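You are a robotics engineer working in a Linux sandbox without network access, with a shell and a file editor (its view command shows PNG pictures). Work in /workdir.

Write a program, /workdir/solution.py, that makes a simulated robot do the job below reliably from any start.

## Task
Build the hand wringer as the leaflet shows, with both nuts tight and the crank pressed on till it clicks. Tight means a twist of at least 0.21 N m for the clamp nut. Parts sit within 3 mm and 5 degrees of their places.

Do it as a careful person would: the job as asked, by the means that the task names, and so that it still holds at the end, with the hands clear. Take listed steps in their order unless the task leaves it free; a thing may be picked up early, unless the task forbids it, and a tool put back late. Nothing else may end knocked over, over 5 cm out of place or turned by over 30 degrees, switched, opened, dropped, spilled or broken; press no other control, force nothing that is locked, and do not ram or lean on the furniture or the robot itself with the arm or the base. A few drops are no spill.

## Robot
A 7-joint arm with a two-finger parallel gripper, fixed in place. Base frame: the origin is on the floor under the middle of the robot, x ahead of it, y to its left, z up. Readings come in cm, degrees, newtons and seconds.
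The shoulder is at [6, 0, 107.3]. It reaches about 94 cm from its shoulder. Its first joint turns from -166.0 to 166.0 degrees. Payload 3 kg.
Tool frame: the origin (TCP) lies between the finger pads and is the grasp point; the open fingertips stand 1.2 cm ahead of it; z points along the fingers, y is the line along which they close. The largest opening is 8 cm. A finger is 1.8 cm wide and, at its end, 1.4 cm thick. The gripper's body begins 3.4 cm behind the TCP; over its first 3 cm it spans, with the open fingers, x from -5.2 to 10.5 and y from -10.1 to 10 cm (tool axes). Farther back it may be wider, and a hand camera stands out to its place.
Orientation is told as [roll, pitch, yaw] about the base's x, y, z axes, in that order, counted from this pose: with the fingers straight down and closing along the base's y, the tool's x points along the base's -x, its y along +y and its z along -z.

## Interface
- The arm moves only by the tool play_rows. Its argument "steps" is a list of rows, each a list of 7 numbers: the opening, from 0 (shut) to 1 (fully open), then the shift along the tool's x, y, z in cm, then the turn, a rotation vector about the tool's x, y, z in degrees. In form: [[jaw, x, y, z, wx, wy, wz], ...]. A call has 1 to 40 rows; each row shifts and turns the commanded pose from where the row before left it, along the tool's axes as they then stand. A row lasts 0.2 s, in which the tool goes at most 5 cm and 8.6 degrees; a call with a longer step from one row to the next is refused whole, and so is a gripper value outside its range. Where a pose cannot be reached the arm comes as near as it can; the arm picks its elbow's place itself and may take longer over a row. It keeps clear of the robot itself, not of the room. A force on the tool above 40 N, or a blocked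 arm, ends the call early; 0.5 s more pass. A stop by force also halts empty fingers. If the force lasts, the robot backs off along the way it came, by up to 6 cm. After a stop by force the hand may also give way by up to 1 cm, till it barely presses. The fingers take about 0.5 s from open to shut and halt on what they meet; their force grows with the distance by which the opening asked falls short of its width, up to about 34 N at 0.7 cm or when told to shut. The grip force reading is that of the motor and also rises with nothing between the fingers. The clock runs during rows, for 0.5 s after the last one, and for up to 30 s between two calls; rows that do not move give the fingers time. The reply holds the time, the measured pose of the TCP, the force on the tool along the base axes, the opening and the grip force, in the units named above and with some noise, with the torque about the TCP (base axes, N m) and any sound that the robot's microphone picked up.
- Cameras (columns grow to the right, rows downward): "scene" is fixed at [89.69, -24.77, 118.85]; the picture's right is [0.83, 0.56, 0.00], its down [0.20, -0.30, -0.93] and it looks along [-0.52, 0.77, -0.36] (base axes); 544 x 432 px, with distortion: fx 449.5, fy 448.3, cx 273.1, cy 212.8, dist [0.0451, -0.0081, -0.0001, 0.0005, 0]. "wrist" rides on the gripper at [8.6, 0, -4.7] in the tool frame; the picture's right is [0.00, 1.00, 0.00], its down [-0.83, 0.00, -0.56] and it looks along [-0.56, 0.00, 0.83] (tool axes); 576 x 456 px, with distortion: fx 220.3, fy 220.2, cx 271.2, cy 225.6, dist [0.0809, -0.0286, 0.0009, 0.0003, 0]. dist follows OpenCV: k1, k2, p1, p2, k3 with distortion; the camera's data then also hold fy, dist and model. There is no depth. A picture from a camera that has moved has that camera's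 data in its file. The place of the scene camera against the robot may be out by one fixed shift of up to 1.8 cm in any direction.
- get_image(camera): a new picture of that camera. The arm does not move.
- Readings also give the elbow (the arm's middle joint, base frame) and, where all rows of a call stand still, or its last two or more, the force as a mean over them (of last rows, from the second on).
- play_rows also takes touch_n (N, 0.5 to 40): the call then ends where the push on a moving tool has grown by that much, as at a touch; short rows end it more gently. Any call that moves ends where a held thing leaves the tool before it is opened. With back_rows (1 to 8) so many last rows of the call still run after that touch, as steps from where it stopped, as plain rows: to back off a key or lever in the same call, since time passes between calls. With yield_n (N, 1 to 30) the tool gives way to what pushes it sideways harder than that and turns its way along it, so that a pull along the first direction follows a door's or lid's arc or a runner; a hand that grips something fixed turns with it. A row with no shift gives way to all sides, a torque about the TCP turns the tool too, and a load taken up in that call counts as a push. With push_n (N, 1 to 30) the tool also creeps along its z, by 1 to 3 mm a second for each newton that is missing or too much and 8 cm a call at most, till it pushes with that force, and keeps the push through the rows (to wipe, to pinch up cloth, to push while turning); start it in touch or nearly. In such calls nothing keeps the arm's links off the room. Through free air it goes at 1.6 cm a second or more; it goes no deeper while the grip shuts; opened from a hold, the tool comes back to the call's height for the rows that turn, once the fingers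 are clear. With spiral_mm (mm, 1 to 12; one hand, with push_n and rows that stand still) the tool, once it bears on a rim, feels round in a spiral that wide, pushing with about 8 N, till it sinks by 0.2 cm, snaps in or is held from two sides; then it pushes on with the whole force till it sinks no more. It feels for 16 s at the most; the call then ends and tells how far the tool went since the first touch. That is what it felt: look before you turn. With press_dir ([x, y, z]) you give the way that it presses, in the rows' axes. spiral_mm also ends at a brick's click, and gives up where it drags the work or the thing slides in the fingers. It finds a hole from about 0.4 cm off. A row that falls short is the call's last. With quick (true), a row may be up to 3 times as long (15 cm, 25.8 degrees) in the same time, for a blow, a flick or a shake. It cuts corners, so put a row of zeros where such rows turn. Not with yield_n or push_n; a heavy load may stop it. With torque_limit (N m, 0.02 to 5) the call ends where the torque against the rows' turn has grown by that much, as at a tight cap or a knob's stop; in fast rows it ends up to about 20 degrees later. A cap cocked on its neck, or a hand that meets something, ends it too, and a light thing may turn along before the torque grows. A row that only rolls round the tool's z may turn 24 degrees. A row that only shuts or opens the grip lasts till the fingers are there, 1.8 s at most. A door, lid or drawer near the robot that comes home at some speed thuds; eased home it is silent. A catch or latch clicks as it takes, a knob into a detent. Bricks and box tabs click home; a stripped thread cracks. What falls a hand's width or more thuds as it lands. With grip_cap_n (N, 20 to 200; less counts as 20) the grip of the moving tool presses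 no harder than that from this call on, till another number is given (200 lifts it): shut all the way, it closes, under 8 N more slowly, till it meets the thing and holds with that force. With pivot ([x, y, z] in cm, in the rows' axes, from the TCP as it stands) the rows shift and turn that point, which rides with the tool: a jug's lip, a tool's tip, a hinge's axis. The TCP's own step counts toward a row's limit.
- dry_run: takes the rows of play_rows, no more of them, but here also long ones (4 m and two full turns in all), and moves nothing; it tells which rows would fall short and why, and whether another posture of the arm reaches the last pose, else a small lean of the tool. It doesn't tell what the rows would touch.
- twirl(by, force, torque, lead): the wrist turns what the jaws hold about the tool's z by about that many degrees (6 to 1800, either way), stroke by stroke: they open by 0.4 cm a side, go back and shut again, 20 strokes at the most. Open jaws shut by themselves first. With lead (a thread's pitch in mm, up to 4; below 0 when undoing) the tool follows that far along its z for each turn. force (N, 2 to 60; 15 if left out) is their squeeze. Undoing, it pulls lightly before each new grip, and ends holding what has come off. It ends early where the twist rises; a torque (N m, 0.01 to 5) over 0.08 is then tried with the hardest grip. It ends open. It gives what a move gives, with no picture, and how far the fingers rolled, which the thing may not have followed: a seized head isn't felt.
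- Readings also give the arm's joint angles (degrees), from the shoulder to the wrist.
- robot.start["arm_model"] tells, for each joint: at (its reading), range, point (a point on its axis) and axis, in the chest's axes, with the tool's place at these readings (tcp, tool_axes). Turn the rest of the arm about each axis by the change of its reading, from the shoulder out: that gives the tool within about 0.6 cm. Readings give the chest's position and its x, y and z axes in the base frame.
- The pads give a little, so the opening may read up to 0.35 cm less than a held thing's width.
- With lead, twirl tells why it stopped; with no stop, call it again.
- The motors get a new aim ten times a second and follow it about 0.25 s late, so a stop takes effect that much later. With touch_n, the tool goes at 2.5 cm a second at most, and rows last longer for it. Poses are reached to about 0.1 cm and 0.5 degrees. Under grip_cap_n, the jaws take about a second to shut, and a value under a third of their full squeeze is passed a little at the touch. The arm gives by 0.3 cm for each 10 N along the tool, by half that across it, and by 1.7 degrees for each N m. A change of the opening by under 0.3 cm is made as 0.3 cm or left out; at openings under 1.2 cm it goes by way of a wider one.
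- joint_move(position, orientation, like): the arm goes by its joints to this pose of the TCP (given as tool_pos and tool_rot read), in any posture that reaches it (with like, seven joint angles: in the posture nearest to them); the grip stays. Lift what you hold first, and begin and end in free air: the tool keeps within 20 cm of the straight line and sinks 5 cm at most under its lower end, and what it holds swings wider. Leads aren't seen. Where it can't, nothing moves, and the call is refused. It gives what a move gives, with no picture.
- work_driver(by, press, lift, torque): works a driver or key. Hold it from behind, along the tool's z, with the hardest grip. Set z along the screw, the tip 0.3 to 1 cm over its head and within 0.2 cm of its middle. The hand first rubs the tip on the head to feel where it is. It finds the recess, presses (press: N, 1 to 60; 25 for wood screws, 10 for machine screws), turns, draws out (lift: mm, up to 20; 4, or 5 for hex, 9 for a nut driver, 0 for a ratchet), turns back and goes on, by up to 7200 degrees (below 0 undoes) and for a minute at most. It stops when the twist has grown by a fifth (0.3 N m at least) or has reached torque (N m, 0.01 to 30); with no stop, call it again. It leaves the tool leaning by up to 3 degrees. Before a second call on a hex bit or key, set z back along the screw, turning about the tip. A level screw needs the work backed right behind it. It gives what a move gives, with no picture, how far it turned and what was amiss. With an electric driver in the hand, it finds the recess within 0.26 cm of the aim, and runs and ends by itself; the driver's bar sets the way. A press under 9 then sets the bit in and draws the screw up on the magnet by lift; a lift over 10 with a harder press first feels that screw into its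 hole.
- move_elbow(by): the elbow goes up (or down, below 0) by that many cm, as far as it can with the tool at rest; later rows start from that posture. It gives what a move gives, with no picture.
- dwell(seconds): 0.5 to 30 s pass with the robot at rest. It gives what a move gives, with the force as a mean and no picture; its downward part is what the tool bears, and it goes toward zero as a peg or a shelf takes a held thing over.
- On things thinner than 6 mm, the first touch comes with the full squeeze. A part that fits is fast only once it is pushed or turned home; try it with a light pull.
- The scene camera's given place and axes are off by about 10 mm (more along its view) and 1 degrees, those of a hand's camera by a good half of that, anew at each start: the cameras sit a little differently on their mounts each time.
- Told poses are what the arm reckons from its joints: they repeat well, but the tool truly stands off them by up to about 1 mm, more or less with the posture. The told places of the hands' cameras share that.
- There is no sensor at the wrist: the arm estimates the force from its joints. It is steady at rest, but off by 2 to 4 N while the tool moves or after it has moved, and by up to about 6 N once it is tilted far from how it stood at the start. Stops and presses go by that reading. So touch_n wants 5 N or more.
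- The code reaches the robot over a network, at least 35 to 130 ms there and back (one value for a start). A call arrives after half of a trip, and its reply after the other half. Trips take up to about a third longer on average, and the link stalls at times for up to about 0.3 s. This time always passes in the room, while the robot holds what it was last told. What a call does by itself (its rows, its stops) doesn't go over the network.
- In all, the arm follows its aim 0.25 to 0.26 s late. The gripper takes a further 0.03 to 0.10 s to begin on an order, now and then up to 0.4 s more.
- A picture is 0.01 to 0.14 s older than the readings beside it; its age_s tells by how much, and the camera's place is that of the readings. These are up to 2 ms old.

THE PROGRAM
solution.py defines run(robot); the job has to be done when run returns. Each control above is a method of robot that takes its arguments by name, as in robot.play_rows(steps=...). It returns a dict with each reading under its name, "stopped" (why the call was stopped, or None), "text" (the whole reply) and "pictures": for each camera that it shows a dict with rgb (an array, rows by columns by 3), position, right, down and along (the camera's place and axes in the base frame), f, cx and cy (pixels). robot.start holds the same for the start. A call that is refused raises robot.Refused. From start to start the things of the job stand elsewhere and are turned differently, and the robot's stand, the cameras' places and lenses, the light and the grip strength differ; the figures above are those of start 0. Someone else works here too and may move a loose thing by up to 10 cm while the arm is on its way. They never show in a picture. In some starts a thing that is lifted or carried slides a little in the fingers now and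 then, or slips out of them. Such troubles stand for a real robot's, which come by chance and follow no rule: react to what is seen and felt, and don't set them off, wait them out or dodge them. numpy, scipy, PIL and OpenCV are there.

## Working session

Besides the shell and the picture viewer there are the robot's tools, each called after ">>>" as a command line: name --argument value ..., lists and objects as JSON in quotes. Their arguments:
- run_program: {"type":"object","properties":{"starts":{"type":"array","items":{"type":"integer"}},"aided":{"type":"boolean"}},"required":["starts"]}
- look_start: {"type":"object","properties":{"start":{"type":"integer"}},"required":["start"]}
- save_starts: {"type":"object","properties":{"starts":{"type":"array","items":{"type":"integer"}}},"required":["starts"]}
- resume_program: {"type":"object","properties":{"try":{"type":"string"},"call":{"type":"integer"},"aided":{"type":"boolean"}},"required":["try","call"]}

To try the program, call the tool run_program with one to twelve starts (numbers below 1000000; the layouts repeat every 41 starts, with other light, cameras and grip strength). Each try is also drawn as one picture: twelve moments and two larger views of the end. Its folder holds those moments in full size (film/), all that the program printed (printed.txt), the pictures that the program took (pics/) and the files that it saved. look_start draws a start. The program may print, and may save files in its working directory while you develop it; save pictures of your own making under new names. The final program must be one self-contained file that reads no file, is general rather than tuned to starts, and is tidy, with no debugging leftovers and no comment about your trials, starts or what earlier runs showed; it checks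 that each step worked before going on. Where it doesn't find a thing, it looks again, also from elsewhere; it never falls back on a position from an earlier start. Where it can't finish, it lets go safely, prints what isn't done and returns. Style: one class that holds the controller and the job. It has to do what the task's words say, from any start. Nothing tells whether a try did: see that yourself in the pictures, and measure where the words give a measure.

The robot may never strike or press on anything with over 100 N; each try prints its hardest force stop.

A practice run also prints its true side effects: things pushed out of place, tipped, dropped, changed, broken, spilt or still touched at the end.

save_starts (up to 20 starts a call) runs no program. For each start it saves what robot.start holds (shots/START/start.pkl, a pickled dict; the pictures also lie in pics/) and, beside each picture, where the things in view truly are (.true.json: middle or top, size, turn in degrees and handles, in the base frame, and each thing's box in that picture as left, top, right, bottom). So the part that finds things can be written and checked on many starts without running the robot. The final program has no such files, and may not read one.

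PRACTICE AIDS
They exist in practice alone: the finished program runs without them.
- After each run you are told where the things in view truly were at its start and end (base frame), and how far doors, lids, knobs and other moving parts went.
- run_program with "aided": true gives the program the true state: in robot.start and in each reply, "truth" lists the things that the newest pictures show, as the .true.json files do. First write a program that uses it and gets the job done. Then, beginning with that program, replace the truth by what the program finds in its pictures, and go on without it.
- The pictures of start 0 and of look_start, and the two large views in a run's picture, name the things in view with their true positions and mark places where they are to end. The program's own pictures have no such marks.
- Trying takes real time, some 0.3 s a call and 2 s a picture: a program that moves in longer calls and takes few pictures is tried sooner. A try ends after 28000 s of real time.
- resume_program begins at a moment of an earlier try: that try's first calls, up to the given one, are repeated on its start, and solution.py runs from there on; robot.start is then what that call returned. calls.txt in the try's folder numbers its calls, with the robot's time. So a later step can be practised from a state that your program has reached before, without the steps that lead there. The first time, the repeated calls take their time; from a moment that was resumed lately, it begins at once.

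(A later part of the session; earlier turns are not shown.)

>>> run_program --starts '[0,1,3,4,6,11,14,16,19,24,35,39]' --aided true

```text
start 0: the program ran to its end; ended at 17 s after 13 calls; force stops 0; side effects: none; picture: runs/009_start0/film.png
truly, at the start (base frame, cm): drive roller middle [35.8, 46.6, 76.7], turned -127.0 degrees; top roller middle [31.2, 42.1, 76.7], turned -127.0 degrees; bronze block middle [12.5, 55.7, 75.1], turned -146.0 degrees; pressure block middle [41.9, 70.9, 75.4], turned -85.0 degrees; pressure spring middle [60.1, 56.8, 75.2], turned 84.0 degrees; bronze block middle [47.9, 26.3, 75.1], turned -133.0 degrees; pressure block middle [55.3, 37.6, 75.4], turned 175.0 degrees; pressure spring middle [63.1, 42.2, 75.2], turned 177.0 degrees; wringer beam middle [11.9, 77.3, 74.6], turned -164.0 degrees; clamp nut middle [64.5, 50.3, 74.8], turned -39.0 degrees; clamp nut middle [70.5, 20.6, 74.8], turned 65.0 degrees; wringer crank middle [32.3, 68.0, 75.0], turned 34.0 degrees
truly, at the end (base frame, cm): drive roller middle [35.8, 46.6, 76.7], turned -127.0 degrees; top roller middle [31.2, 42.1, 76.7], turned -127.0 degrees; bronze block middle [12.5, 55.7, 75.1], turned -146.0 degrees; pressure block middle [41.9, 70.9, 75.4], turned -85.0 degrees; pressure spring middle [60.1, 56.8, 75.2], turned 84.0 degrees; bronze block middle [47.9, 26.3, 75.1], turned -133.0 degrees; pressure block middle [55.3, 37.6, 75.4], turned 175.0 degrees; pressure spring middle [63.1, 42.2, 75.2], turned 177.0 degrees; wringer beam middle [11.9, 77.3, 74.6], turned -164.0 degrees; clamp nut middle [64.5, 50.3, 74.8], turned -39.0 degrees; clamp nut middle [70.5, 20.6, 74.8], turned 65.0 degrees; wringer crank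 middle [32.3, 68.0, 75.0], turned 34.0 degrees; roller rest middle [33.0, 44.5, 74.7], turned -37.0 degrees; wringer leaflet middle [63.8, 76.0, 87.3], turned -35.0 degrees
frame [ 46.001  52.907  74.138  -0.004   0.    -45.183] mount [-0.44   0.321 -0.451  0.211  0.041  0.68 ] q 0.90 6

start 1: the program ran to its end; ended at 18 s after 13 calls; force stops 0; side effects: none; picture: runs/009_start1/film.png
truly, at the start (base frame, cm): drive roller middle [39.7, 43.5, 76.7], turned -132.0 degrees; top roller middle [34.8, 39.3, 76.7], turned -132.0 degrees; bronze block middle [20.0, 47.0, 75.1], turned 6.0 degrees; pressure block middle [26.8, 57.7, 75.4], turned 162.0 degrees; pressure spring middle [56.9, 43.8, 75.2], turned -83.0 degrees; bronze block middle [55.2, 30.6, 75.1], turned 146.0 degrees; pressure block middle [45.5, 26.3, 75.4], turned 108.0 degrees; pressure spring middle [56.7, 24.9, 75.2], turned 15.0 degrees; wringer beam middle [20.0, 83.5, 74.6], turned -55.0 degrees; clamp nut middle [68.6, 33.5, 74.8], turned 168.0 degrees; clamp nut middle [61.5, 39.5, 74.8], turned 28.0 degrees; wringer crank middle [31.8, 64.7, 75.0], turned 40.0 degrees
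truly, at the end (base frame, cm): drive roller middle [39.7, 43.5, 76.7], turned -132.0 degrees; top roller middle [34.8, 39.3, 76.7], turned -132.0 degrees; bronze block middle [20.0, 47.0, 75.1], turned 6.0 degrees; pressure block middle [26.8, 57.7, 75.4], turned 162.0 degrees; pressure spring middle [56.9, 43.8, 75.2], turned -83.0 degrees; bronze block middle [55.2, 30.6, 75.1], turned 146.0 degrees; pressure block middle [45.5, 26.3, 75.4], turned 108.0 degrees; pressure spring middle [56.7, 24.9, 75.2], turned 15.0 degrees; wringer beam middle [20.0, 83.5, 74.6], turned -55.0 degrees; clamp nut middle [68.6, 33.5, 74.8], turned 168.0 degrees; clamp nut middle [61.5, 39.5, 74.8], turned 28.0 degrees; wringer crank middle [31.8, 64.7, 75.0], turned 40.0 degrees; roller rest middle [36.8, 41.5, 74.7], turned -42.0 degrees; wringer leaflet middle [61.0, 72.0, 87.3], turned -57.0 degrees
frame [ 45.91   53.056  74.114  -0.002   0.003 -45.007] mount [ 0.548 -0.42  -1.094  0.235  0.211 -0.019] q 0.91 6

start 3: the program ran to its end; ended at 17 s after 13 calls; force stops 0; side effects: none; picture: runs/009_start3/film.png
truly, at the start (base frame, cm): drive roller middle [49.3, 7.0, 76.7], turned 175.0 degrees; top roller middle [43.0, 8.5, 76.7], turned 175.0 degrees; bronze block middle [36.4, 30.3, 75.1], turned -159.0 degrees; pressure block middle [50.3, 26.0, 75.4], turned 16.0 degrees; pressure spring middle [72.7, 17.7, 75.2], turned -72.0 degrees; bronze block middle [41.0, -8.3, 75.1], turned -14.0 degrees; pressure block middle [58.6, -12.8, 75.4], turned 154.0 degrees; pressure spring middle [57.9, -7.4, 75.2], turned 55.0 degrees; wringer beam middle [45.8, 43.9, 74.6], turned 80.0 degrees; clamp nut middle [72.0, 6.7, 74.8], turned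 95.0 degrees; clamp nut middle [70.3, 1.0, 74.8], turned 142.0 degrees; wringer crank middle [67.5, 32.5, 75.0], turned -32.0 degrees; roller rest middle [46.0, 8.2, 74.7], turned -95.0 degrees; wringer leaflet middle [87.3, 8.8, 87.3], turned -84.0 degrees
truly, at the end (base frame, cm): drive roller middle [49.3, 7.0, 76.7], turned 175.0 degrees; top roller middle [43.0, 8.5, 76.7], turned 175.0 degrees; bronze block middle [36.4, 30.3, 75.1], turned -159.0 degrees; pressure block middle [50.3, 26.0, 75.4], turned 16.0 degrees; pressure spring middle [72.7, 17.7, 75.2], turned -72.0 degrees; bronze block middle [41.0, -8.3, 75.1], turned -14.0 degrees; pressure block middle [58.6, -12.8, 75.4], turned 154.0 degrees; pressure spring middle [57.9, -7.4, 75.2], turned 55.0 degrees; wringer beam middle [45.8, 43.9, 74.6], turned 80.0 degrees; clamp nut middle [72.0, 6.7, 74.8], turned 95.0 degrees; clamp nut middle [70.3, 1.0, 74.8], turned 142.0 degrees; wringer crank middle [67.5, 32.5, 75.0], turned -32.0 degrees; roller rest middle [46.0, 8.2, 74.7], turned -95.0 degrees; wringer leaflet middle [87.3, 8.8, 87.3], turned -84.0 degrees
frame [ 60.06    9.978  74.212  -0.001   0.003 -90.005] mount [-0.102  0.395  0.406  0.699  0.275  0.149] q 0.95 6

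start 4: the program ran to its end; ended at 18 s after 13 calls; force stops 0; side effects: none; picture: runs/009_start4/film.png
truly, at the start (base frame, cm): drive roller middle [62.4, 8.0, 76.7], turned 169.0 degrees; top roller middle [56.2, 10.0, 76.7], turned 169.0 degrees; bronze block middle [69.5, 33.2, 75.1], turned 116.0 degrees; pressure block middle [55.7, 39.9, 75.4], turned 16.0 degrees; pressure spring middle [80.1, -5.6, 75.2], turned -109.0 degrees; bronze block middle [54.9, -8.2, 75.1], turned -162.0 degrees; pressure block middle [56.2, -13.3, 75.4], turned -60.0 degrees; pressure spring middle [70.8, -3.2, 75.2], turned 164.0 degrees; wringer beam middle [74.1, 46.6, 74.6], turned -172.0 degrees; clamp nut middle [85.8, -6.9, 74.8], turned -56.0 degrees; clamp nut middle [87.9, 19.6, 74.8], turned -79.0 degrees; wringer crank middle [83.5, 32.5, 75.0], turned -32.0 degrees
truly, at the end (base frame, cm): drive roller middle [62.4, 8.0, 76.7], turned 169.0 degrees; top roller middle [56.2, 10.0, 76.7], turned 169.0 degrees; bronze block middle [69.5, 33.2, 75.1], turned 116.0 degrees; pressure block middle [55.7, 39.9, 75.4], turned 16.0 degrees; pressure spring middle [80.1, -5.6, 75.2], turned -109.0 degrees; bronze block middle [54.9, -8.2, 75.1], turned -162.0 degrees; pressure block middle [56.2, -13.3, 75.4], turned -60.0 degrees; pressure spring middle [70.8, -3.2, 75.2], turned 164.0 degrees; wringer beam middle [74.1, 46.6, 74.6], turned -172.0 degrees; clamp nut middle [85.8, -6.9, 74.8], turned -56.0 degrees; clamp nut middle [87.9, 19.6, 74.8], turned -79.0 degrees; wringer crank middle [83.5, 32.5, 75.0], turned -32.0 degrees; roller rest middle [59.2, 9.5, 74.7], turned -101.0 degrees; wringer leaflet middle [103.5, 22.3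, 87.3], turned -94.0 degrees
frame [ 74.972  14.971  73.931  -0.003   0.002 -90.085] mount [-0.166  0.048  0.048  0.2    0.442  0.512] q 0.92 6

start 6: the program ran to its end; ended at 17 s after 13 calls; force stops 0; side effects: none; picture: runs/009_start6/film.png
truly, at the start (base frame, cm): drive roller middle [29.5, 30.5, 76.7], turned -134.0 degrees; top roller middle [24.4, 26.5, 76.7], turned -134.0 degrees; bronze block middle [25.3, 16.4, 75.1], turned 50.0 degrees; pressure block middle [17.8, 51.1, 75.4], turned -61.0 degrees; pressure spring middle [51.9, 39.4, 75.2], turned -87.0 degrees; bronze block middle [48.8, 18.5, 75.1], turned -140.0 degrees; pressure block middle [61.3, 29.4, 75.4], turned 33.0 degrees; pressure spring middle [36.5, 30.8, 75.2], turned -112.0 degrees; wringer beam middle [8.8, 58.8, 74.6], turned 53.0 degrees; clamp nut middle [55.5, 23.8, 74.8], turned -80.0 degrees; clamp nut middle [60.6, 17.0, 74.8], turned -46.0 degrees; wringer crank middle [25.7, 54.6, 75.0], turned 43.0 degrees
truly, at the end (base frame, cm): drive roller middle [29.5, 30.5, 76.7], turned -134.0 degrees; top roller middle [24.4, 26.5, 76.7], turned -134.0 degrees; bronze block middle [25.3, 16.4, 75.1], turned 50.0 degrees; pressure block middle [17.8, 51.1, 75.4], turned -61.0 degrees; pressure spring middle [51.9, 39.4, 75.2], turned -87.0 degrees; bronze block middle [48.8, 18.5, 75.1], turned -140.0 degrees; pressure block middle [61.3, 29.4, 75.4], turned 33.0 degrees; pressure spring middle [36.5, 30.8, 75.2], turned -112.0 degrees; wringer beam middle [8.8, 58.8, 74.6], turned 53.0 degrees; clamp nut middle [55.5, 23.8, 74.8], turned -80.0 degrees; clamp nut middle [60.6, 17.0, 74.8], turned -46.0 degrees; wringer crank middle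 [25.7, 54.6, 75.0], turned 43.0 degrees; roller rest middle [26.5, 28.7, 74.7], turned -44.0 degrees; wringer leaflet middle [61.4, 56.2, 87.3], turned -32.0 degrees
frame [ 38.823  38.946  73.898  -0.001   0.001 -45.075] mount [ 0.065  0.172 -0.493  0.128 -0.212 -0.393] q 0.88 6

start 11: the program ran to its end; ended at 19 s after 13 calls; force stops 0; side effects: none; picture: runs/009_start11/film.png
truly, at the start (base frame, cm): drive roller middle [45.3, 27.1, 76.7], turned -176.0 degrees; top roller middle [38.8, 27.6, 76.7], turned -176.0 degrees; bronze block middle [42.6, 55.0, 75.1], turned -77.0 degrees; pressure block middle [52.4, 50.2, 75.4], turned 123.0 degrees; pressure spring middle [70.2, 7.7, 75.2], turned -88.0 degrees; bronze block middle [55.9, 12.7, 75.1], turned -31.0 degrees; pressure block middle [59.7, 18.8, 75.4], turned -13.0 degrees; pressure spring middle [68.5, 22.3, 75.2], turned 123.0 degrees; wringer beam middle [46.7, 67.8, 74.6], turned 170.0 degrees; clamp nut middle [66.9, 12.7, 74.8], turned -167.0 degrees; clamp nut middle [68.7, 28.0, 74.8], turned 41.0 degrees; wringer crank middle [65.7, 59.7, 75.0], turned -18.0 degrees
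truly, at the end (base frame, cm): drive roller middle [45.3, 27.1, 76.7], turned -176.0 degrees; top roller middle [38.8, 27.6, 76.7], turned -176.0 degrees; bronze block middle [42.6, 55.0, 75.1], turned -77.0 degrees; pressure block middle [52.4, 50.2, 75.4], turned 123.0 degrees; pressure spring middle [70.2, 7.7, 75.2], turned -88.0 degrees; bronze block middle [55.9, 12.7, 75.1], turned -31.0 degrees; pressure block middle [59.7, 18.8, 75.4], turned -13.0 degrees; pressure spring middle [68.5, 22.3, 75.2], turned 123.0 degrees; wringer beam middle [46.7, 67.8, 74.6], turned 170.0 degrees; clamp nut middle [66.9, 12.7, 74.8], turned -167.0 degrees; clamp nut middle [68.7, 28.0, 74.8], turned 41.0 degrees; wringer crank middle [65.7, 59.7, 75.0], turned -18.0 degrees; roller rest middle [41.8, 27.8, 74.7], turned -86.0 degrees; wringer leaflet middle [88.4, 42.6, 87.3], turned -107.0 degrees
frame [ 60.018  35.011  74.071  -0.001   0.001 -90.076] mount [ 0.838  0.129 -0.559 -0.248 -0.102 -0.044] q 0.92 6

start 14: the program ran to its end; ended at 19 s after 13 calls; force stops 0; side effects: none; picture: runs/009_start14/film.png
truly, at the start (base frame, cm): drive roller middle [32.1, 49.3, 76.7], turned -134.0 degrees; top roller middle [27.0, 45.4, 76.7], turned -134.0 degrees; bronze block middle [24.8, 69.7, 75.1], turned -42.0 degrees; pressure block middle [22.1, 77.0, 75.4], turned -64.0 degrees; pressure spring middle [45.9, 67.3, 75.2], turned 141.0 degrees; bronze block middle [60.5, 24.3, 75.1], turned -151.0 degrees; pressure block middle [44.8, 37.0, 75.4], turned 48.0 degrees; pressure spring middle [43.1, 29.1, 75.2], turned -22.0 degrees; wringer beam middle [8.4, 78.1, 74.6], turned -32.0 degrees; clamp nut middle [71.6, 55.8, 74.8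], turned -45.0 degrees; clamp nut middle [53.5, 40.1, 74.8], turned -132.0 degrees; wringer crank middle [32.6, 79.0, 75.0], turned 26.0 degrees; roller rest middle [29.1, 47.5, 74.7], turned -44.0 degrees
truly, at the end (base frame, cm): drive roller middle [32.1, 49.3, 76.7], turned -134.0 degrees; top roller middle [27.0, 45.4, 76.7], turned -134.0 degrees; bronze block middle [24.8, 69.7, 75.1], turned -42.0 degrees; pressure block middle [22.1, 77.0, 75.4], turned -64.0 degrees; pressure spring middle [45.9, 67.3, 75.2], turned 141.0 degrees; bronze block middle [60.5, 24.3, 75.1], turned -151.0 degrees; pressure block middle [44.8, 37.0, 75.4], turned 48.0 degrees; pressure spring middle [43.1, 29.1, 75.2], turned -22.0 degrees; wringer beam middle [8.4, 78.1, 74.6], turned -32.0 degrees; clamp nut middle [71.6, 55.8, 74.8], turned -45.0 degrees; clamp nut middle [53.5, 40.1, 74.8], turned -132.0 degrees; wringer crank middle [32.6, 79.0, 75.0], turned 26.0 degrees; roller rest middle [29.1, 47.5, 74.7], turned -44.0 degrees; wringer leaflet middle [55.0, 84.4, 87.3], turned -53.0 degrees
frame [ 38.959  60.135  74.025  -0.001  -0.    -45.033] mount [-0.173 -0.019  0.544  0.002 -0.356  0.494] q 0.89 6

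start 16: the program ran to its end; ended at 18 s after 13 calls; force stops 0; side effects: none; picture: runs/009_start16/film.png
truly, at the start (base frame, cm): drive roller middle [19.1, 49.4, 76.7], turned -128.0 degrees; top roller middle [14.5, 44.8, 76.7], turned -128.0 degrees; bronze block middle [9.5, 39.8, 75.1], turned -178.0 degrees; pressure block middle [41.0, 56.3, 75.4], turned 55.0 degrees; pressure spring middle [31.3, 32.2, 75.2], turned 54.0 degrees; bronze block middle [59.5, 22.1, 75.1], turned 152.0 degrees; pressure block middle [39.3, 27.8, 75.4], turned 169.0 degrees; pressure spring middle [47.6, 35.4, 75.2], turned -95.0 degrees; wringer beam middle [8.3, 73.0, 74.6], turned -122.0 degrees; clamp nut middle [41.6, 17.1, 74.8], turned -164.0 degrees; clamp nut middle [57.5, 30.7, 74.8], turned 148.0 degrees; wringer crank middle [21.5, 65.5, 75.0], turned 21.0 degrees
truly, at the end (base frame, cm): drive roller middle [19.1, 49.4, 76.7], turned -128.0 degrees; top roller middle [14.5, 44.8, 76.7], turned -128.0 degrees; bronze block middle [9.5, 39.8, 75.1], turned -178.0 degrees; pressure block middle [41.0, 56.3, 75.4], turned 55.0 degrees; pressure spring middle [31.3, 32.2, 75.2], turned 54.0 degrees; bronze block middle [59.5, 22.1, 75.1], turned 152.0 degrees; pressure block middle [39.3, 27.8, 75.4], turned 169.0 degrees; pressure spring middle [47.6, 35.4, 75.2], turned -95.0 degrees; wringer beam middle [8.3, 73.0, 74.6], turned -122.0 degrees; clamp nut middle [41.6, 17.1, 74.8], turned -164.0 degrees; clamp nut middle [57.5, 30.7, 74.8], turned 148.0 degrees; wringer crank middle [21.5, 65.5, 75.0], turned 21.0 degrees; wringer leaflet middle [55.2, 68.0, 87.3], turned -46.0 degrees; roller rest middle [16.3, 47.2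, 74.7], turned -38.0 degrees
frame [ 35.33   49.553  73.953   0.001   0.001 -45.073] mount [ 0.136 -0.205  0.506  0.293  0.375 -0.503] q 0.94 6

start 19: the program ran to its end; ended at 17 s after 13 calls; force stops 0; side effects: none; picture: runs/009_start19/film.png
truly, at the start (base frame, cm): drive roller middle [40.8, -19.3, 76.7], turned 115.0 degrees; top roller middle [38.9, -13.1, 76.7], turned 115.0 degrees; bronze block middle [64.4, -28.4, 75.1], turned -32.0 degrees; pressure block middle [57.1, -4.8, 75.4], turned -9.0 degrees; pressure spring middle [32.2, -53.3, 75.2], turned -41.0 degrees; bronze block middle [17.7, -36.5, 75.1], turned -171.0 degrees; pressure block middle [44.8, -43.8, 75.4], turned -128.0 degrees; pressure spring middle [48.0, -47.0, 75.2], turned -8.0 degrees; wringer beam middle [78.5, -6.7, 74.6], turned 138.0 degrees; clamp nut middle [26.1, -32.4, 74.8], turned 99.0 degrees; clamp nut middle [27.6, -44.4, 74.8], turned 69.0 degrees; wringer crank middle [68.3, -18.7, 75.0], turned -49.0 degrees
truly, at the end (base frame, cm): drive roller middle [40.8, -19.3, 76.7], turned 115.0 degrees; top roller middle [38.9, -13.1, 76.7], turned 115.0 degrees; bronze block middle [64.4, -28.4, 75.1], turned -32.0 degrees; pressure block middle [57.1, -4.8, 75.4], turned -9.0 degrees; pressure spring middle [32.2, -53.3, 75.2], turned -41.0 degrees; bronze block middle [17.7, -36.5, 75.1], turned -171.0 degrees; pressure block middle [44.8, -43.8, 75.4], turned -128.0 degrees; pressure spring middle [48.0, -47.0, 75.2], turned -8.0 degrees; wringer beam middle [78.5, -6.7, 74.6], turned 138.0 degrees; clamp nut middle [26.1, -32.4, 74.8], turned 99.0 degrees; clamp nut middle [27.6, -44.4, 74.8], turned 69.0 degrees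; wringer crank middle [68.3, -18.7, 75.0], turned -49.0 degrees; wringer leaflet middle [56.8, -59.5, 87.3], turned -138.0 degrees; roller rest middle [40.2, -15.9, 74.7], turned -155.0 degrees
frame [  46.005  -31.818   74.038    0.       0.002 -134.986] mount [ 0.205  0.364 -0.343 -0.118  0.865 -0.012] q 0.94 6

start 24: the program ran to its end; ended at 18 s after 13 calls; force stops 0; side effects: none; picture: runs/009_start24/film.png
truly, at the start (base frame, cm): drive roller middle [21.4, 56.5, 76.7], turned -145.0 degrees; top roller middle [15.7, 53.5, 76.7], turned -145.0 degrees; bronze block middle [0.7, 73.4, 75.1], turned -120.0 degrees; pressure block middle [37.5, 68.0, 75.4], turned 65.0 degrees; pressure spring middle [53.1, 42.2, 75.2], turned 163.0 degrees; bronze block middle [60.5, 42.9, 75.1], turned 21.0 degrees; pressure block middle [46.3, 42.0, 75.4], turned 42.0 degrees; pressure spring middle [33.4, 40.5, 75.2], turned -91.0 degrees; wringer beam middle [9.4, 73.3, 74.6], turned 43.0 degrees; clamp nut middle [59.4, 26.2, 74.8], turned 26.0 degrees; clamp nut middle [68.5, 34.1, 74.8], turned 87.0 degrees; wringer crank middle [22.7, 75.2, 75.0], turned 38.0 degrees; roller rest middle [18.1, 55.3, 74.7], turned -55.0 degrees
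truly, at the end (base frame, cm): drive roller middle [21.4, 56.5, 76.7], turned -145.0 degrees; top roller middle [15.7, 53.5, 76.7], turned -145.0 degrees; bronze block middle [0.7, 73.4, 75.1], turned -120.0 degrees; pressure block middle [37.5, 68.0, 75.4], turned 65.0 degrees; pressure spring middle [53.1, 42.2, 75.2], turned 163.0 degrees; bronze block middle [60.5, 42.9, 75.1], turned 21.0 degrees; pressure block middle [46.3, 42.0, 75.4], turned 42.0 degrees; pressure spring middle [33.4, 40.5, 75.2], turned -91.0 degrees; wringer beam middle [9.4, 73.3, 74.6], turned 43.0 degrees; clamp nut middle [59.4, 26.2, 74.8], turned 26.0 degrees; clamp nut middle [68.5, 34.1, 74.8], turned 87.0 degrees; wringer crank middle [22.7, 75.2, 75.0], turned 38.0 degrees; roller rest middle [18.1, 55.3, 74.7], turned -55.0 degrees; wringer leaflet middle [56.9, 77.2, 87.3], turned -56.0 degrees
frame [ 35.474  56.484  73.819  -0.001   0.001 -45.141] mount [ 0.003 -0.094  0.113 -0.427 -0.56  -0.376] q 0.93 6

start 35: the program ran to its end; ended at 18 s after 13 calls; force stops 0; side effects: none; picture: runs/009_start35/film.png
truly, at the start (base frame, cm): drive roller middle [22.6, 44.6, 76.7], turned -143.0 degrees; top roller middle [16.9, 41.4, 76.7], turned -143.0 degrees; bronze block middle [3.3, 56.5, 75.1], turned -174.0 degrees; pressure block middle [45.5, 56.9, 75.4], turned -138.0 degrees; pressure spring middle [23.4, 60.6, 75.2], turned -91.0 degrees; bronze block middle [30.6, 21.7, 75.1], turned -11.0 degrees; pressure block middle [36.7, 26.3, 75.4], turned 16.0 degrees; pressure spring middle [45.6, 32.4, 75.2], turned -154.0 degrees; wringer beam middle [20.4, 77.1, 74.6], turned 38.0 degrees; clamp nut middle [70.6, 28.6, 74.8], turned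 180.0 degrees; clamp nut middle [56.4, 39.1, 74.8], turned -71.0 degrees; wringer crank middle [29.1, 68.8, 75.0], turned 44.0 degrees
truly, at the end (base frame, cm): drive roller middle [22.6, 44.6, 76.7], turned -143.0 degrees; top roller middle [16.9, 41.4, 76.7], turned -143.0 degrees; bronze block middle [3.3, 56.5, 75.1], turned -174.0 degrees; pressure block middle [45.5, 56.9, 75.4], turned -138.0 degrees; pressure spring middle [23.4, 60.6, 75.2], turned -91.0 degrees; bronze block middle [30.6, 21.7, 75.1], turned -11.0 degrees; pressure block middle [36.7, 26.3, 75.4], turned 16.0 degrees; pressure spring middle [45.6, 32.4, 75.2], turned -154.0 degrees; wringer beam middle [20.4, 77.1, 74.6], turned 38.0 degrees; clamp nut middle [70.6, 28.6, 74.8], turned 180.0 degrees; clamp nut middle [56.4, 39.1, 74.8], turned -71.0 degrees; wringer crank middle [29.1, 68.8, 75.0], turned 44.0 degrees; roller rest middle [19.3, 43.2, 74.7], turned -53.0 degrees; wringer leaflet middle [53.6, 69.0, 87.3], turned -50.0 degrees
frame [ 35.315  49.482  74.11   -0.001   0.    -44.991] mount [-0.08   0.005  0.058 -0.222  0.826 -0.43 ] q 0.85 6

start 39: the program ran to its end; ended at 17 s after 13 calls; force stops 0; side effects: none; picture: runs/009_start39/film.png
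truly, at the start (base frame, cm): drive roller middle [29.7, 45.1, 76.7], turned -93.0 degrees; top roller middle [28.5, 38.8, 76.7], turned -93.0 degrees; bronze block middle [-5.1, 50.0, 75.1], turned 139.0 degrees; pressure block middle [-0.6, 67.9, 75.4], turned 130.0 degrees; pressure spring middle [54.9, 46.1, 75.2], turned -128.0 degrees; bronze block middle [48.8, 65.6, 75.1], turned -171.0 degrees; pressure block middle [41.1, 50.8, 75.4], turned -77.0 degrees; pressure spring middle [55.2, 64.1, 75.2], turned 121.0 degrees; wringer beam middle [-16.1, 52.0, 74.6], turned -89.0 degrees; clamp nut middle [27.7, 71.2, 74.8], turned 19.0 degrees; clamp nut middle [34.2, 70.5, 74.8], turned 139.0 degrees; wringer crank middle [4.6, 59.5, 75.0], turned 108.0 degrees
truly, at the end (base frame, cm): drive roller middle [29.7, 45.1, 76.7], turned -93.0 degrees; top roller middle [28.5, 38.8, 76.7], turned -93.0 degrees; bronze block middle [-5.1, 50.0, 75.1], turned 139.0 degrees; pressure block middle [-0.6, 67.9, 75.4], turned 130.0 degrees; pressure spring middle [54.9, 46.1, 75.2], turned -128.0 degrees; bronze block middle [48.8, 65.6, 75.1], turned -171.0 degrees; pressure block middle [41.1, 50.8, 75.4], turned -77.0 degrees; pressure spring middle [55.2, 64.1, 75.2], turned 121.0 degrees; wringer beam middle [-16.1, 52.0, 74.6], turned -89.0 degrees; clamp nut middle [27.7, 71.2, 74.8], turned 19.0 degrees; clamp nut middle [34.2, 70.5, 74.8], turned 139.0 degrees; wringer crank middle [4.6, 59.5, 75.0], turned 108.0 degrees; roller rest middle [28.7, 41.8, 74.7], turned -3.0 degrees; wringer leaflet middle [17.8, 86.4, 87.3], turned -1.0 degrees
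frame [24.92  60.026 74.111  0.     0.     0.011] mount [ 0.037 -0.258 -0.824 -0.601  0.136 -0.051] q 0.91 6
```

```bash
cd /workdir && ls -la . src runs | head -80
```

```text
.:
total 148
drwxr-xr-x  8 agent agent  4096 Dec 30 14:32 .
drwxr-xr-x 22 root  root   4096 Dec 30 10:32 ..
drwxr-xr-x  2 agent agent  4096 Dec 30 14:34 __pycache__
-rw-r--r--  1 agent agent  2273 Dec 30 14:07 base.py
-rw-r--r--  1 agent agent 29174 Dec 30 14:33 core.py
-rw-r--r--  1 agent agent  1104 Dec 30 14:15 ex1.py
-rw-r--r--  1 agent agent  3258 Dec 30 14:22 fitframe.py
-rw-r--r--  1 agent agent  2111 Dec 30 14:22 fitparts.py
-rw-r--r--  1 agent agent  2366 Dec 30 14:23 fitparts2.py
-rw-r--r--  1 agent agent  2777 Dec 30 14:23 fitparts3.py
-rw-r--r--  1 agent agent   567 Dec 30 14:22 frame3.pkl
-rwxr-xr-x  1 agent agent   130 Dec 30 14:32 mk.sh
drwxr-xr-x  2 agent agent  4096 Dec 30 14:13 pics
drwxr-xr-x 22 agent agent  4096 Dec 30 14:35 runs
drwxr-xr-x 45 agent agent  4096 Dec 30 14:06 shots
-rw-r--r--  1 agent agent   579 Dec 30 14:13 show.py
-rw-r--r--  1 agent agent 30836 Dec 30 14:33 solution.py
drwxr-xr-x  2 agent agent  4096 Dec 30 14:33 src
drwxr-xr-x  3 agent agent  4096 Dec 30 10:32 start0
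-rw-r--r--  1 agent agent   923 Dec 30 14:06 stats.py
-rw-r--r--  1 agent agent  6679 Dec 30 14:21 vis.py

runs:
total 88
drwxr-xr-x 22 agent agent 4096 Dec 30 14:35 .
drwxr-xr-x  8 agent agent 4096 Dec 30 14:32 ..
drwxr-xr-x  3 agent agent 4096 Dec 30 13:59 002_start1
drwxr-xr-x  4 agent agent 4096 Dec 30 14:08 005_start3
drwxr-xr-x  4 agent agent 4096 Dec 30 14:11 006_start3
drwxr-xr-x  4 agent agent 4096 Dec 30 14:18 007_start3
drwxr-xr-x  4 agent agent 4096 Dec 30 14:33 008_start0
drwxr-xr-x  4 agent agent 4096 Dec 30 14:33 008_start19
drwxr-xr-x  4 agent agent 4096 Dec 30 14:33 008_start3
drwxr-xr-x  4 agent agent 4096 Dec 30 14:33 008_start4
drwxr-xr-x  4 agent agent 4096 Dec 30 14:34 009_start0
drwxr-xr-x  4 agent agent 4096 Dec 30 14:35 009_start1
drwxr-xr-x  4 agent agent 4096 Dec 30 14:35 009_start11
drwxr-xr-x  4 agent agent 4096 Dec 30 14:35 009_start14
drwxr-xr-x  4 agent agent 4096 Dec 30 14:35 009_start16
drwxr-xr-x  4 agent agent 4096 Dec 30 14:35 009_start19
drwxr-xr-x  4 agent agent 4096 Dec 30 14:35 009_start24
drwxr-xr-x  4 agent agent 4096 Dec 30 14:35 009_start3
drwxr-xr-x  4 agent agent 4096 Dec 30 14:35 009_start35
drwxr-xr-x  4 agent agent 4096 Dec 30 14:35 009_start39
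drwxr-xr-x  4 agent agent 4096 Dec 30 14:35 009_start4
drwxr-xr-x  4 agent agent 4096 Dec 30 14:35 009_start6

src:
total 52
drwxr-xr-x 2 agent agent  4096 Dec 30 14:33 .
drwxr-xr-x 8 agent agent  4096 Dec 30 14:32 ..
-rw-r--r-- 1 agent agent  1262 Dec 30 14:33 dev.py
-rw-r--r-- 1 agent agent   400 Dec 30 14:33 e_survey.py
-rw-r--r-- 1 agent agent  5851 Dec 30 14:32 p0_geometry.py
-rw-r--r-- 1 agent agent  2769 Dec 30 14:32 p1_models.py
-rw-r--r-- 1 agent agent  7031 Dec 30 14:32 p2_pictures.py
-rw-r--r-- 1 agent agent 13523 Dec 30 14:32 p3_control.py
```

```bash
cd /workdir && cat src/p0_geometry.py src/p1_models.py
```

```text
"""Builds the hand wringer of the leaflet. Lengths are in cm, angles in degrees."""
from collections import namedtuple
from itertools import product
from types import SimpleNamespace

import cv2
import numpy as np
from scipy.spatial.transform import Rotation


# ---------------------------------------------------------------- poses and solids

def pose(point=(0, 0, 0), axes=None):
    T = np.eye(4)
    T[:3, 3] = point
    if axes is not None:
        T[:3, :3] = axes
    return T


def turn(vector):
    return cv2.Rodrigues(np.radians(np.asarray(vector, float)))[0]


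def turn_of(axes):
    return Rotation.from_matrix(axes[:3, :3]).as_rotvec(degrees=True)


def shift(x=0, y=0, z=0):
    return pose((x, y, z))


def spin(x=0, y=0, z=0):
    return pose(axes=turn((x, y, z)))


def nudge(six):
    return pose(six[:3], turn(six[3:]))


def inverse(T):
    return pose(-T[:3, :3].T @ T[:3, 3], T[:3, :3].T)


def apply(T, points):
    return np.asarray(points, float) @ T[:3, :3].T + T[:3, 3]


def apart(A, B):
    """Distance and angle between two poses."""
    return np.linalg.norm(A[:3, 3] - B[:3, 3]), np.linalg.norm(turn_of(inverse(A) @ B))


def blend(A, B, share):
    axes = A[:3, :3] @ turn(share * turn_of(inverse(A) @ B))
    return pose(A[:3, 3] + share * (B[:3, 3] - A[:3, 3]), axes)


def unit(v):
    return v / (np.linalg.norm(v, axis=-1, keepdims=True) + 1e-12)


def bearing(v):
    return np.degrees(np.arctan2(v[1], v[0]))


def wrap(angle, low=-180):
    return (angle - low) % 360 + low


Solid = namedtuple("Solid", "round pose half paint")


def box(x, y, z, paint):
    spans = np.array([x, y, z], float)
    return Solid(False, pose(spans.mean(1)), np.abs(spans[:, 1] - spans[:, 0]) / 2, paint)


def rod(a, b, radius, paint):
    a, b = np.array(a, float), np.array(b, float)
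    z = unit(b - a)
    x = unit(np.cross((0, 1, 0) if abs(z[1]) < 0.9 else (1, 0, 0), z))
    half = np.array([radius, radius, np.linalg.norm(b - a) / 2])
    return Solid(True, pose((a + b) / 2, np.c_[x, np.cross(z, x), z]), half, paint)


def placed(T, solids):
    return [s._replace(pose=T @ s.pose) for s in solids]


def skin(solids, gap):
    """Points about `gap` apart on the surfaces of the solids."""
    clouds = []
    for s in solids:
        ticks = [np.linspace(-h, h, int(np.ceil(2 * h / gap)) + 1) for h in s.half]
        if s.round:
            a = np.linspace(0, 2 * np.pi, max(8, int(6.3 * s.half[0] / gap)), endpoint=False)
            rings = [(s.half[0], z) for z in ticks[2]]
            rings += [(s.half[0] / 2, z) for z in ticks[2][[0, -1]]]
            points = np.vstack([np.c_[r * np.cos(a), r * np.sin(a), z + 0 * a] for r, z in rings])
        else:
            points = np.stack(np.meshgrid(*ticks), -1).reshape(-1, 3)
            points = points[(np.abs(points) > s.half - 1e-6).any(1)]
        clouds.append(apply(s.pose, points))
    return np.vstack(clouds)


def depth_outside(solid, points):
    """Signed distance of each point from the solid."""
    p = np.abs((points - solid.pose[:3, 3]) @ solid.pose[:3, :3])
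    if solid.round:
        d = np.c_[np.hypot(p[:, 0], p[:, 1]), p[:, 2]] - solid.half[1:]
    else:
        d = p - solid.half
    return np.linalg.norm(np.maximum(d, 0), axis=1) + np.minimum(d.max(1), 0)


def cast(solids, eye, rays):
    """For each ray the index of the first solid that it meets (-1: none), and the distance."""
    reach, first = np.full(len(rays), np.inf), np.full(len(rays), -1)
    for i, s in enumerate(solids):
        p = (eye - s.pose[:3, 3]) @ s.pose[:3, :3]
        d = rays @ s.pose[:3, :3]
        d[np.abs(d) < 1e-9] = 1e-9
        a, b = (-s.half - p) / d, (s.half - p) / d
        enter, leave = np.minimum(a, b).max(1), np.maximum(a, b).min(1)
        if s.round:
            aa, bb = (d[:, :2] ** 2).sum(1), d[:, :2] @ p[:2]
            root = np.sqrt(np.maximum(bb * bb - aa * (p[:2] @ p[:2] - s.half[0] ** 2), 0))
            enter, leave = np.maximum(enter, (-bb - root) / aa), np.minimum(leave, (root - bb) / aa)
        hit = (enter < leave) & (enter > 0) & (enter < reach)
        reach[hit], first[hit] = enter[hit], i
    return first, reach


def outline(solid, eye, gap):
    """Points and tangents of the outline that the solid shows to the eye."""
    e, h = (eye - solid.pose[:3, 3]) @ solid.pose[:3, :3], solid.half
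    points, tangents, lines = [np.zeros((0, 3))], [np.zeros((0, 3))], []
    if solid.round:
        r, away = h[0], np.hypot(e[0], e[1])
        if away > r:
            for a in np.arctan2(e[1], e[0]) + np.array([1, -1]) * np.arccos(r / away):
                lines.append((np.array([r * np.cos(a), r * np.sin(a), 0]), 2))
        a = np.linspace(0, 2 * np.pi, max(8, int(6.3 * r / gap)), endpoint=False)
        c, s = np.cos(a), np.sin(a)
        for end in (1, -1):
            rim = (c * e[0] + s * e[1] > r) != (end * e[2] > h[2])
            points.append(np.c_[r * c, r * s, end * h[2] + 0 * a][rim])
            tangents.append(np.c_[-s, c, 0 * a][rim])
    else:
        bevel = 0 if solid.paint == "pad" else min(0.08, h.min())
        for k, u, v in product(range(3), (1, -1), (1, -1)):
            i, j = (k + 1) % 3, (k + 2) % 3
            if (u * e[i] > h[i]) != (v * e[j] > h[j]):
                middle, out = np.zeros(3), np.zeros(3)
                middle[[i, j]] = u * (h[i] - bevel), v * (h[j] - bevel)
                out[[i, j]] = middle[j] - e[j], e[i] - middle[i]
                lines.append((middle + bevel * unit(out) * np.sign(out[i] * u + out[j] * v), k))
    for middle, k in lines:
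        n = max(1, int(2 * h[k] / gap))
        along = np.eye(3)[k]
        points.append(middle + np.outer((np.arange(n) * 2 + 1) / n - 1, along * h[k]))
        tangents.append(np.tile(along, (n, 1)))
    return apply(solid.pose, np.vstack(points)), np.vstack(tangents) @ solid.pose[:3, :3].T


# ---------------------------------------------------------------- the kit and the hand
# The frame's axes: x along the rollers toward the crank, y toward the studs, z up from the table.

TABLE = 74.0
CHEEK, POST_TOP, SLOT_FOOT = 11.0, 17.2, 5.3
STUD_Y, STUD_TOP = 2.1, 19.8
SIDES = (1, -1)


def block(height, paint):
    flanges = [box((0.6 * k, 0.95 * k), (-1.5, 1.5), (0, height), paint) for k in SIDES]
    return flanges + [box((-0.7, 0.7), (-0.75, 0.75), (0, height), paint)]


def roller(paint):
    steps = ((9.8, 1.9, paint), (10.3, 1.0, "steel"), (12.2, 0.75, "steel"))
    return [rod((-x, 0, 0), (x, 0, 0), r, p) for x, r, p in steps]


FRAME = [box((-13, 13), (-5.5, 5.5), (0, 1), "green")]
FRAME += placed(shift(z=3) @ spin(x=28), [box((-10.5, 10.5), (-3.7, 3.7), (-0.1, 0.1), "steel")])
for side in SIDES:
    FRAME += placed(shift(x=side * CHEEK), [
        box((-0.49, 0.49), (-3.39, -0.87), (1, POST_TOP), "green"),
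        box((-0.49, 0.49), (0.87, 3.39), (1, POST_TOP), "green"),
        box((-0.49, 0.49), (-3.2, 3.2), (1, SLOT_FOOT), "green"),
        rod((0, STUD_Y, POST_TOP), (0, STUD_Y, STUD_TOP), 0.3, "steel")])

SHAPES = {
    "bronze block": block(2.2, "bronze"),
    "drive roller": roller("cream") + [rod((12, 0, 0), (14, 0, 0), 0.58, "steel")],
    "top roller": roller("blue"),
    "pressure block": block(1.8, "red") + [rod((0, 0, 1), (0, 0, 2.8), 0.45, "red")],
    "spring": [rod((0, 0, 0), (0, 0, 2.4), 0.75, "wire")],
    "beam": [box((-12.5, 12.5), (-2.3, 2.3), (0, 1.2), "wood")],
    "nut": [rod((0, 0, 0), (0, 0, 1.6), 1.48, "black")],
    "crank": [rod((0, 0, 0), (2.2, 0, 0), 1.02, "green"),
              box((1.68, 2.18), (0, 6.35), (-0.75, 0.75), "green"),
              rod((2.4, 5.6, 0), (6.45, 5.6, 0), 1.02, "red")],
}
BEAM_HOLES = np.array([(k * CHEEK, 1.1, 1.2) for k in SIDES])

DOWN = np.diag([-1.0, 1.0, -1.0])
CAMERA = pose((8.59, 0, -4.7), turn((0, -34.18, 0)) @ turn((0, 0, 90)))
PALM = [box((-3.2, 3.2), (-10.3, 10.3), (-10.5, -3.4), "hand"),
        box((-5.3, -3), (-2.6, 2.6), (-10, -3.4), "hand"),
        box((7.6, 11.2), (-1.5, 1.5), (-7.6, -3.8), "hand"),
        box((3, 9), (-0.7, 0.7), (-11, -5.5), "hand"),
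        box((-3.2, 3.2), (-10.6, 10.6), (-14, -10), "hand"),
        rod((0, 0, -10), (0, 0, -12), 4.8, "hand"),
        rod((0, 0, -11.5), (0, 0, -20), 6.5, "hand")]


def fingers(width):
    solids = []
    for k in SIDES:
        solids += placed(shift(y=k * width / 2), [
            box((-0.88, 0.88), (0, 0.85 * k), (-0.45, 1.15), "pad"),
            box((-0.88, 0.88), (0.85 * k, 1.45 * k), (-0.45, 1.15), "hand"),
            box((-1.0, 1.0), (0.75 * k, 2.0 * k), (-1.4, -0.45), "hand"),
            box((-1.1, 1.1), (1.0 * k, 2.7 * k), (-3.4, -1.4), "hand")])
    return solids
```

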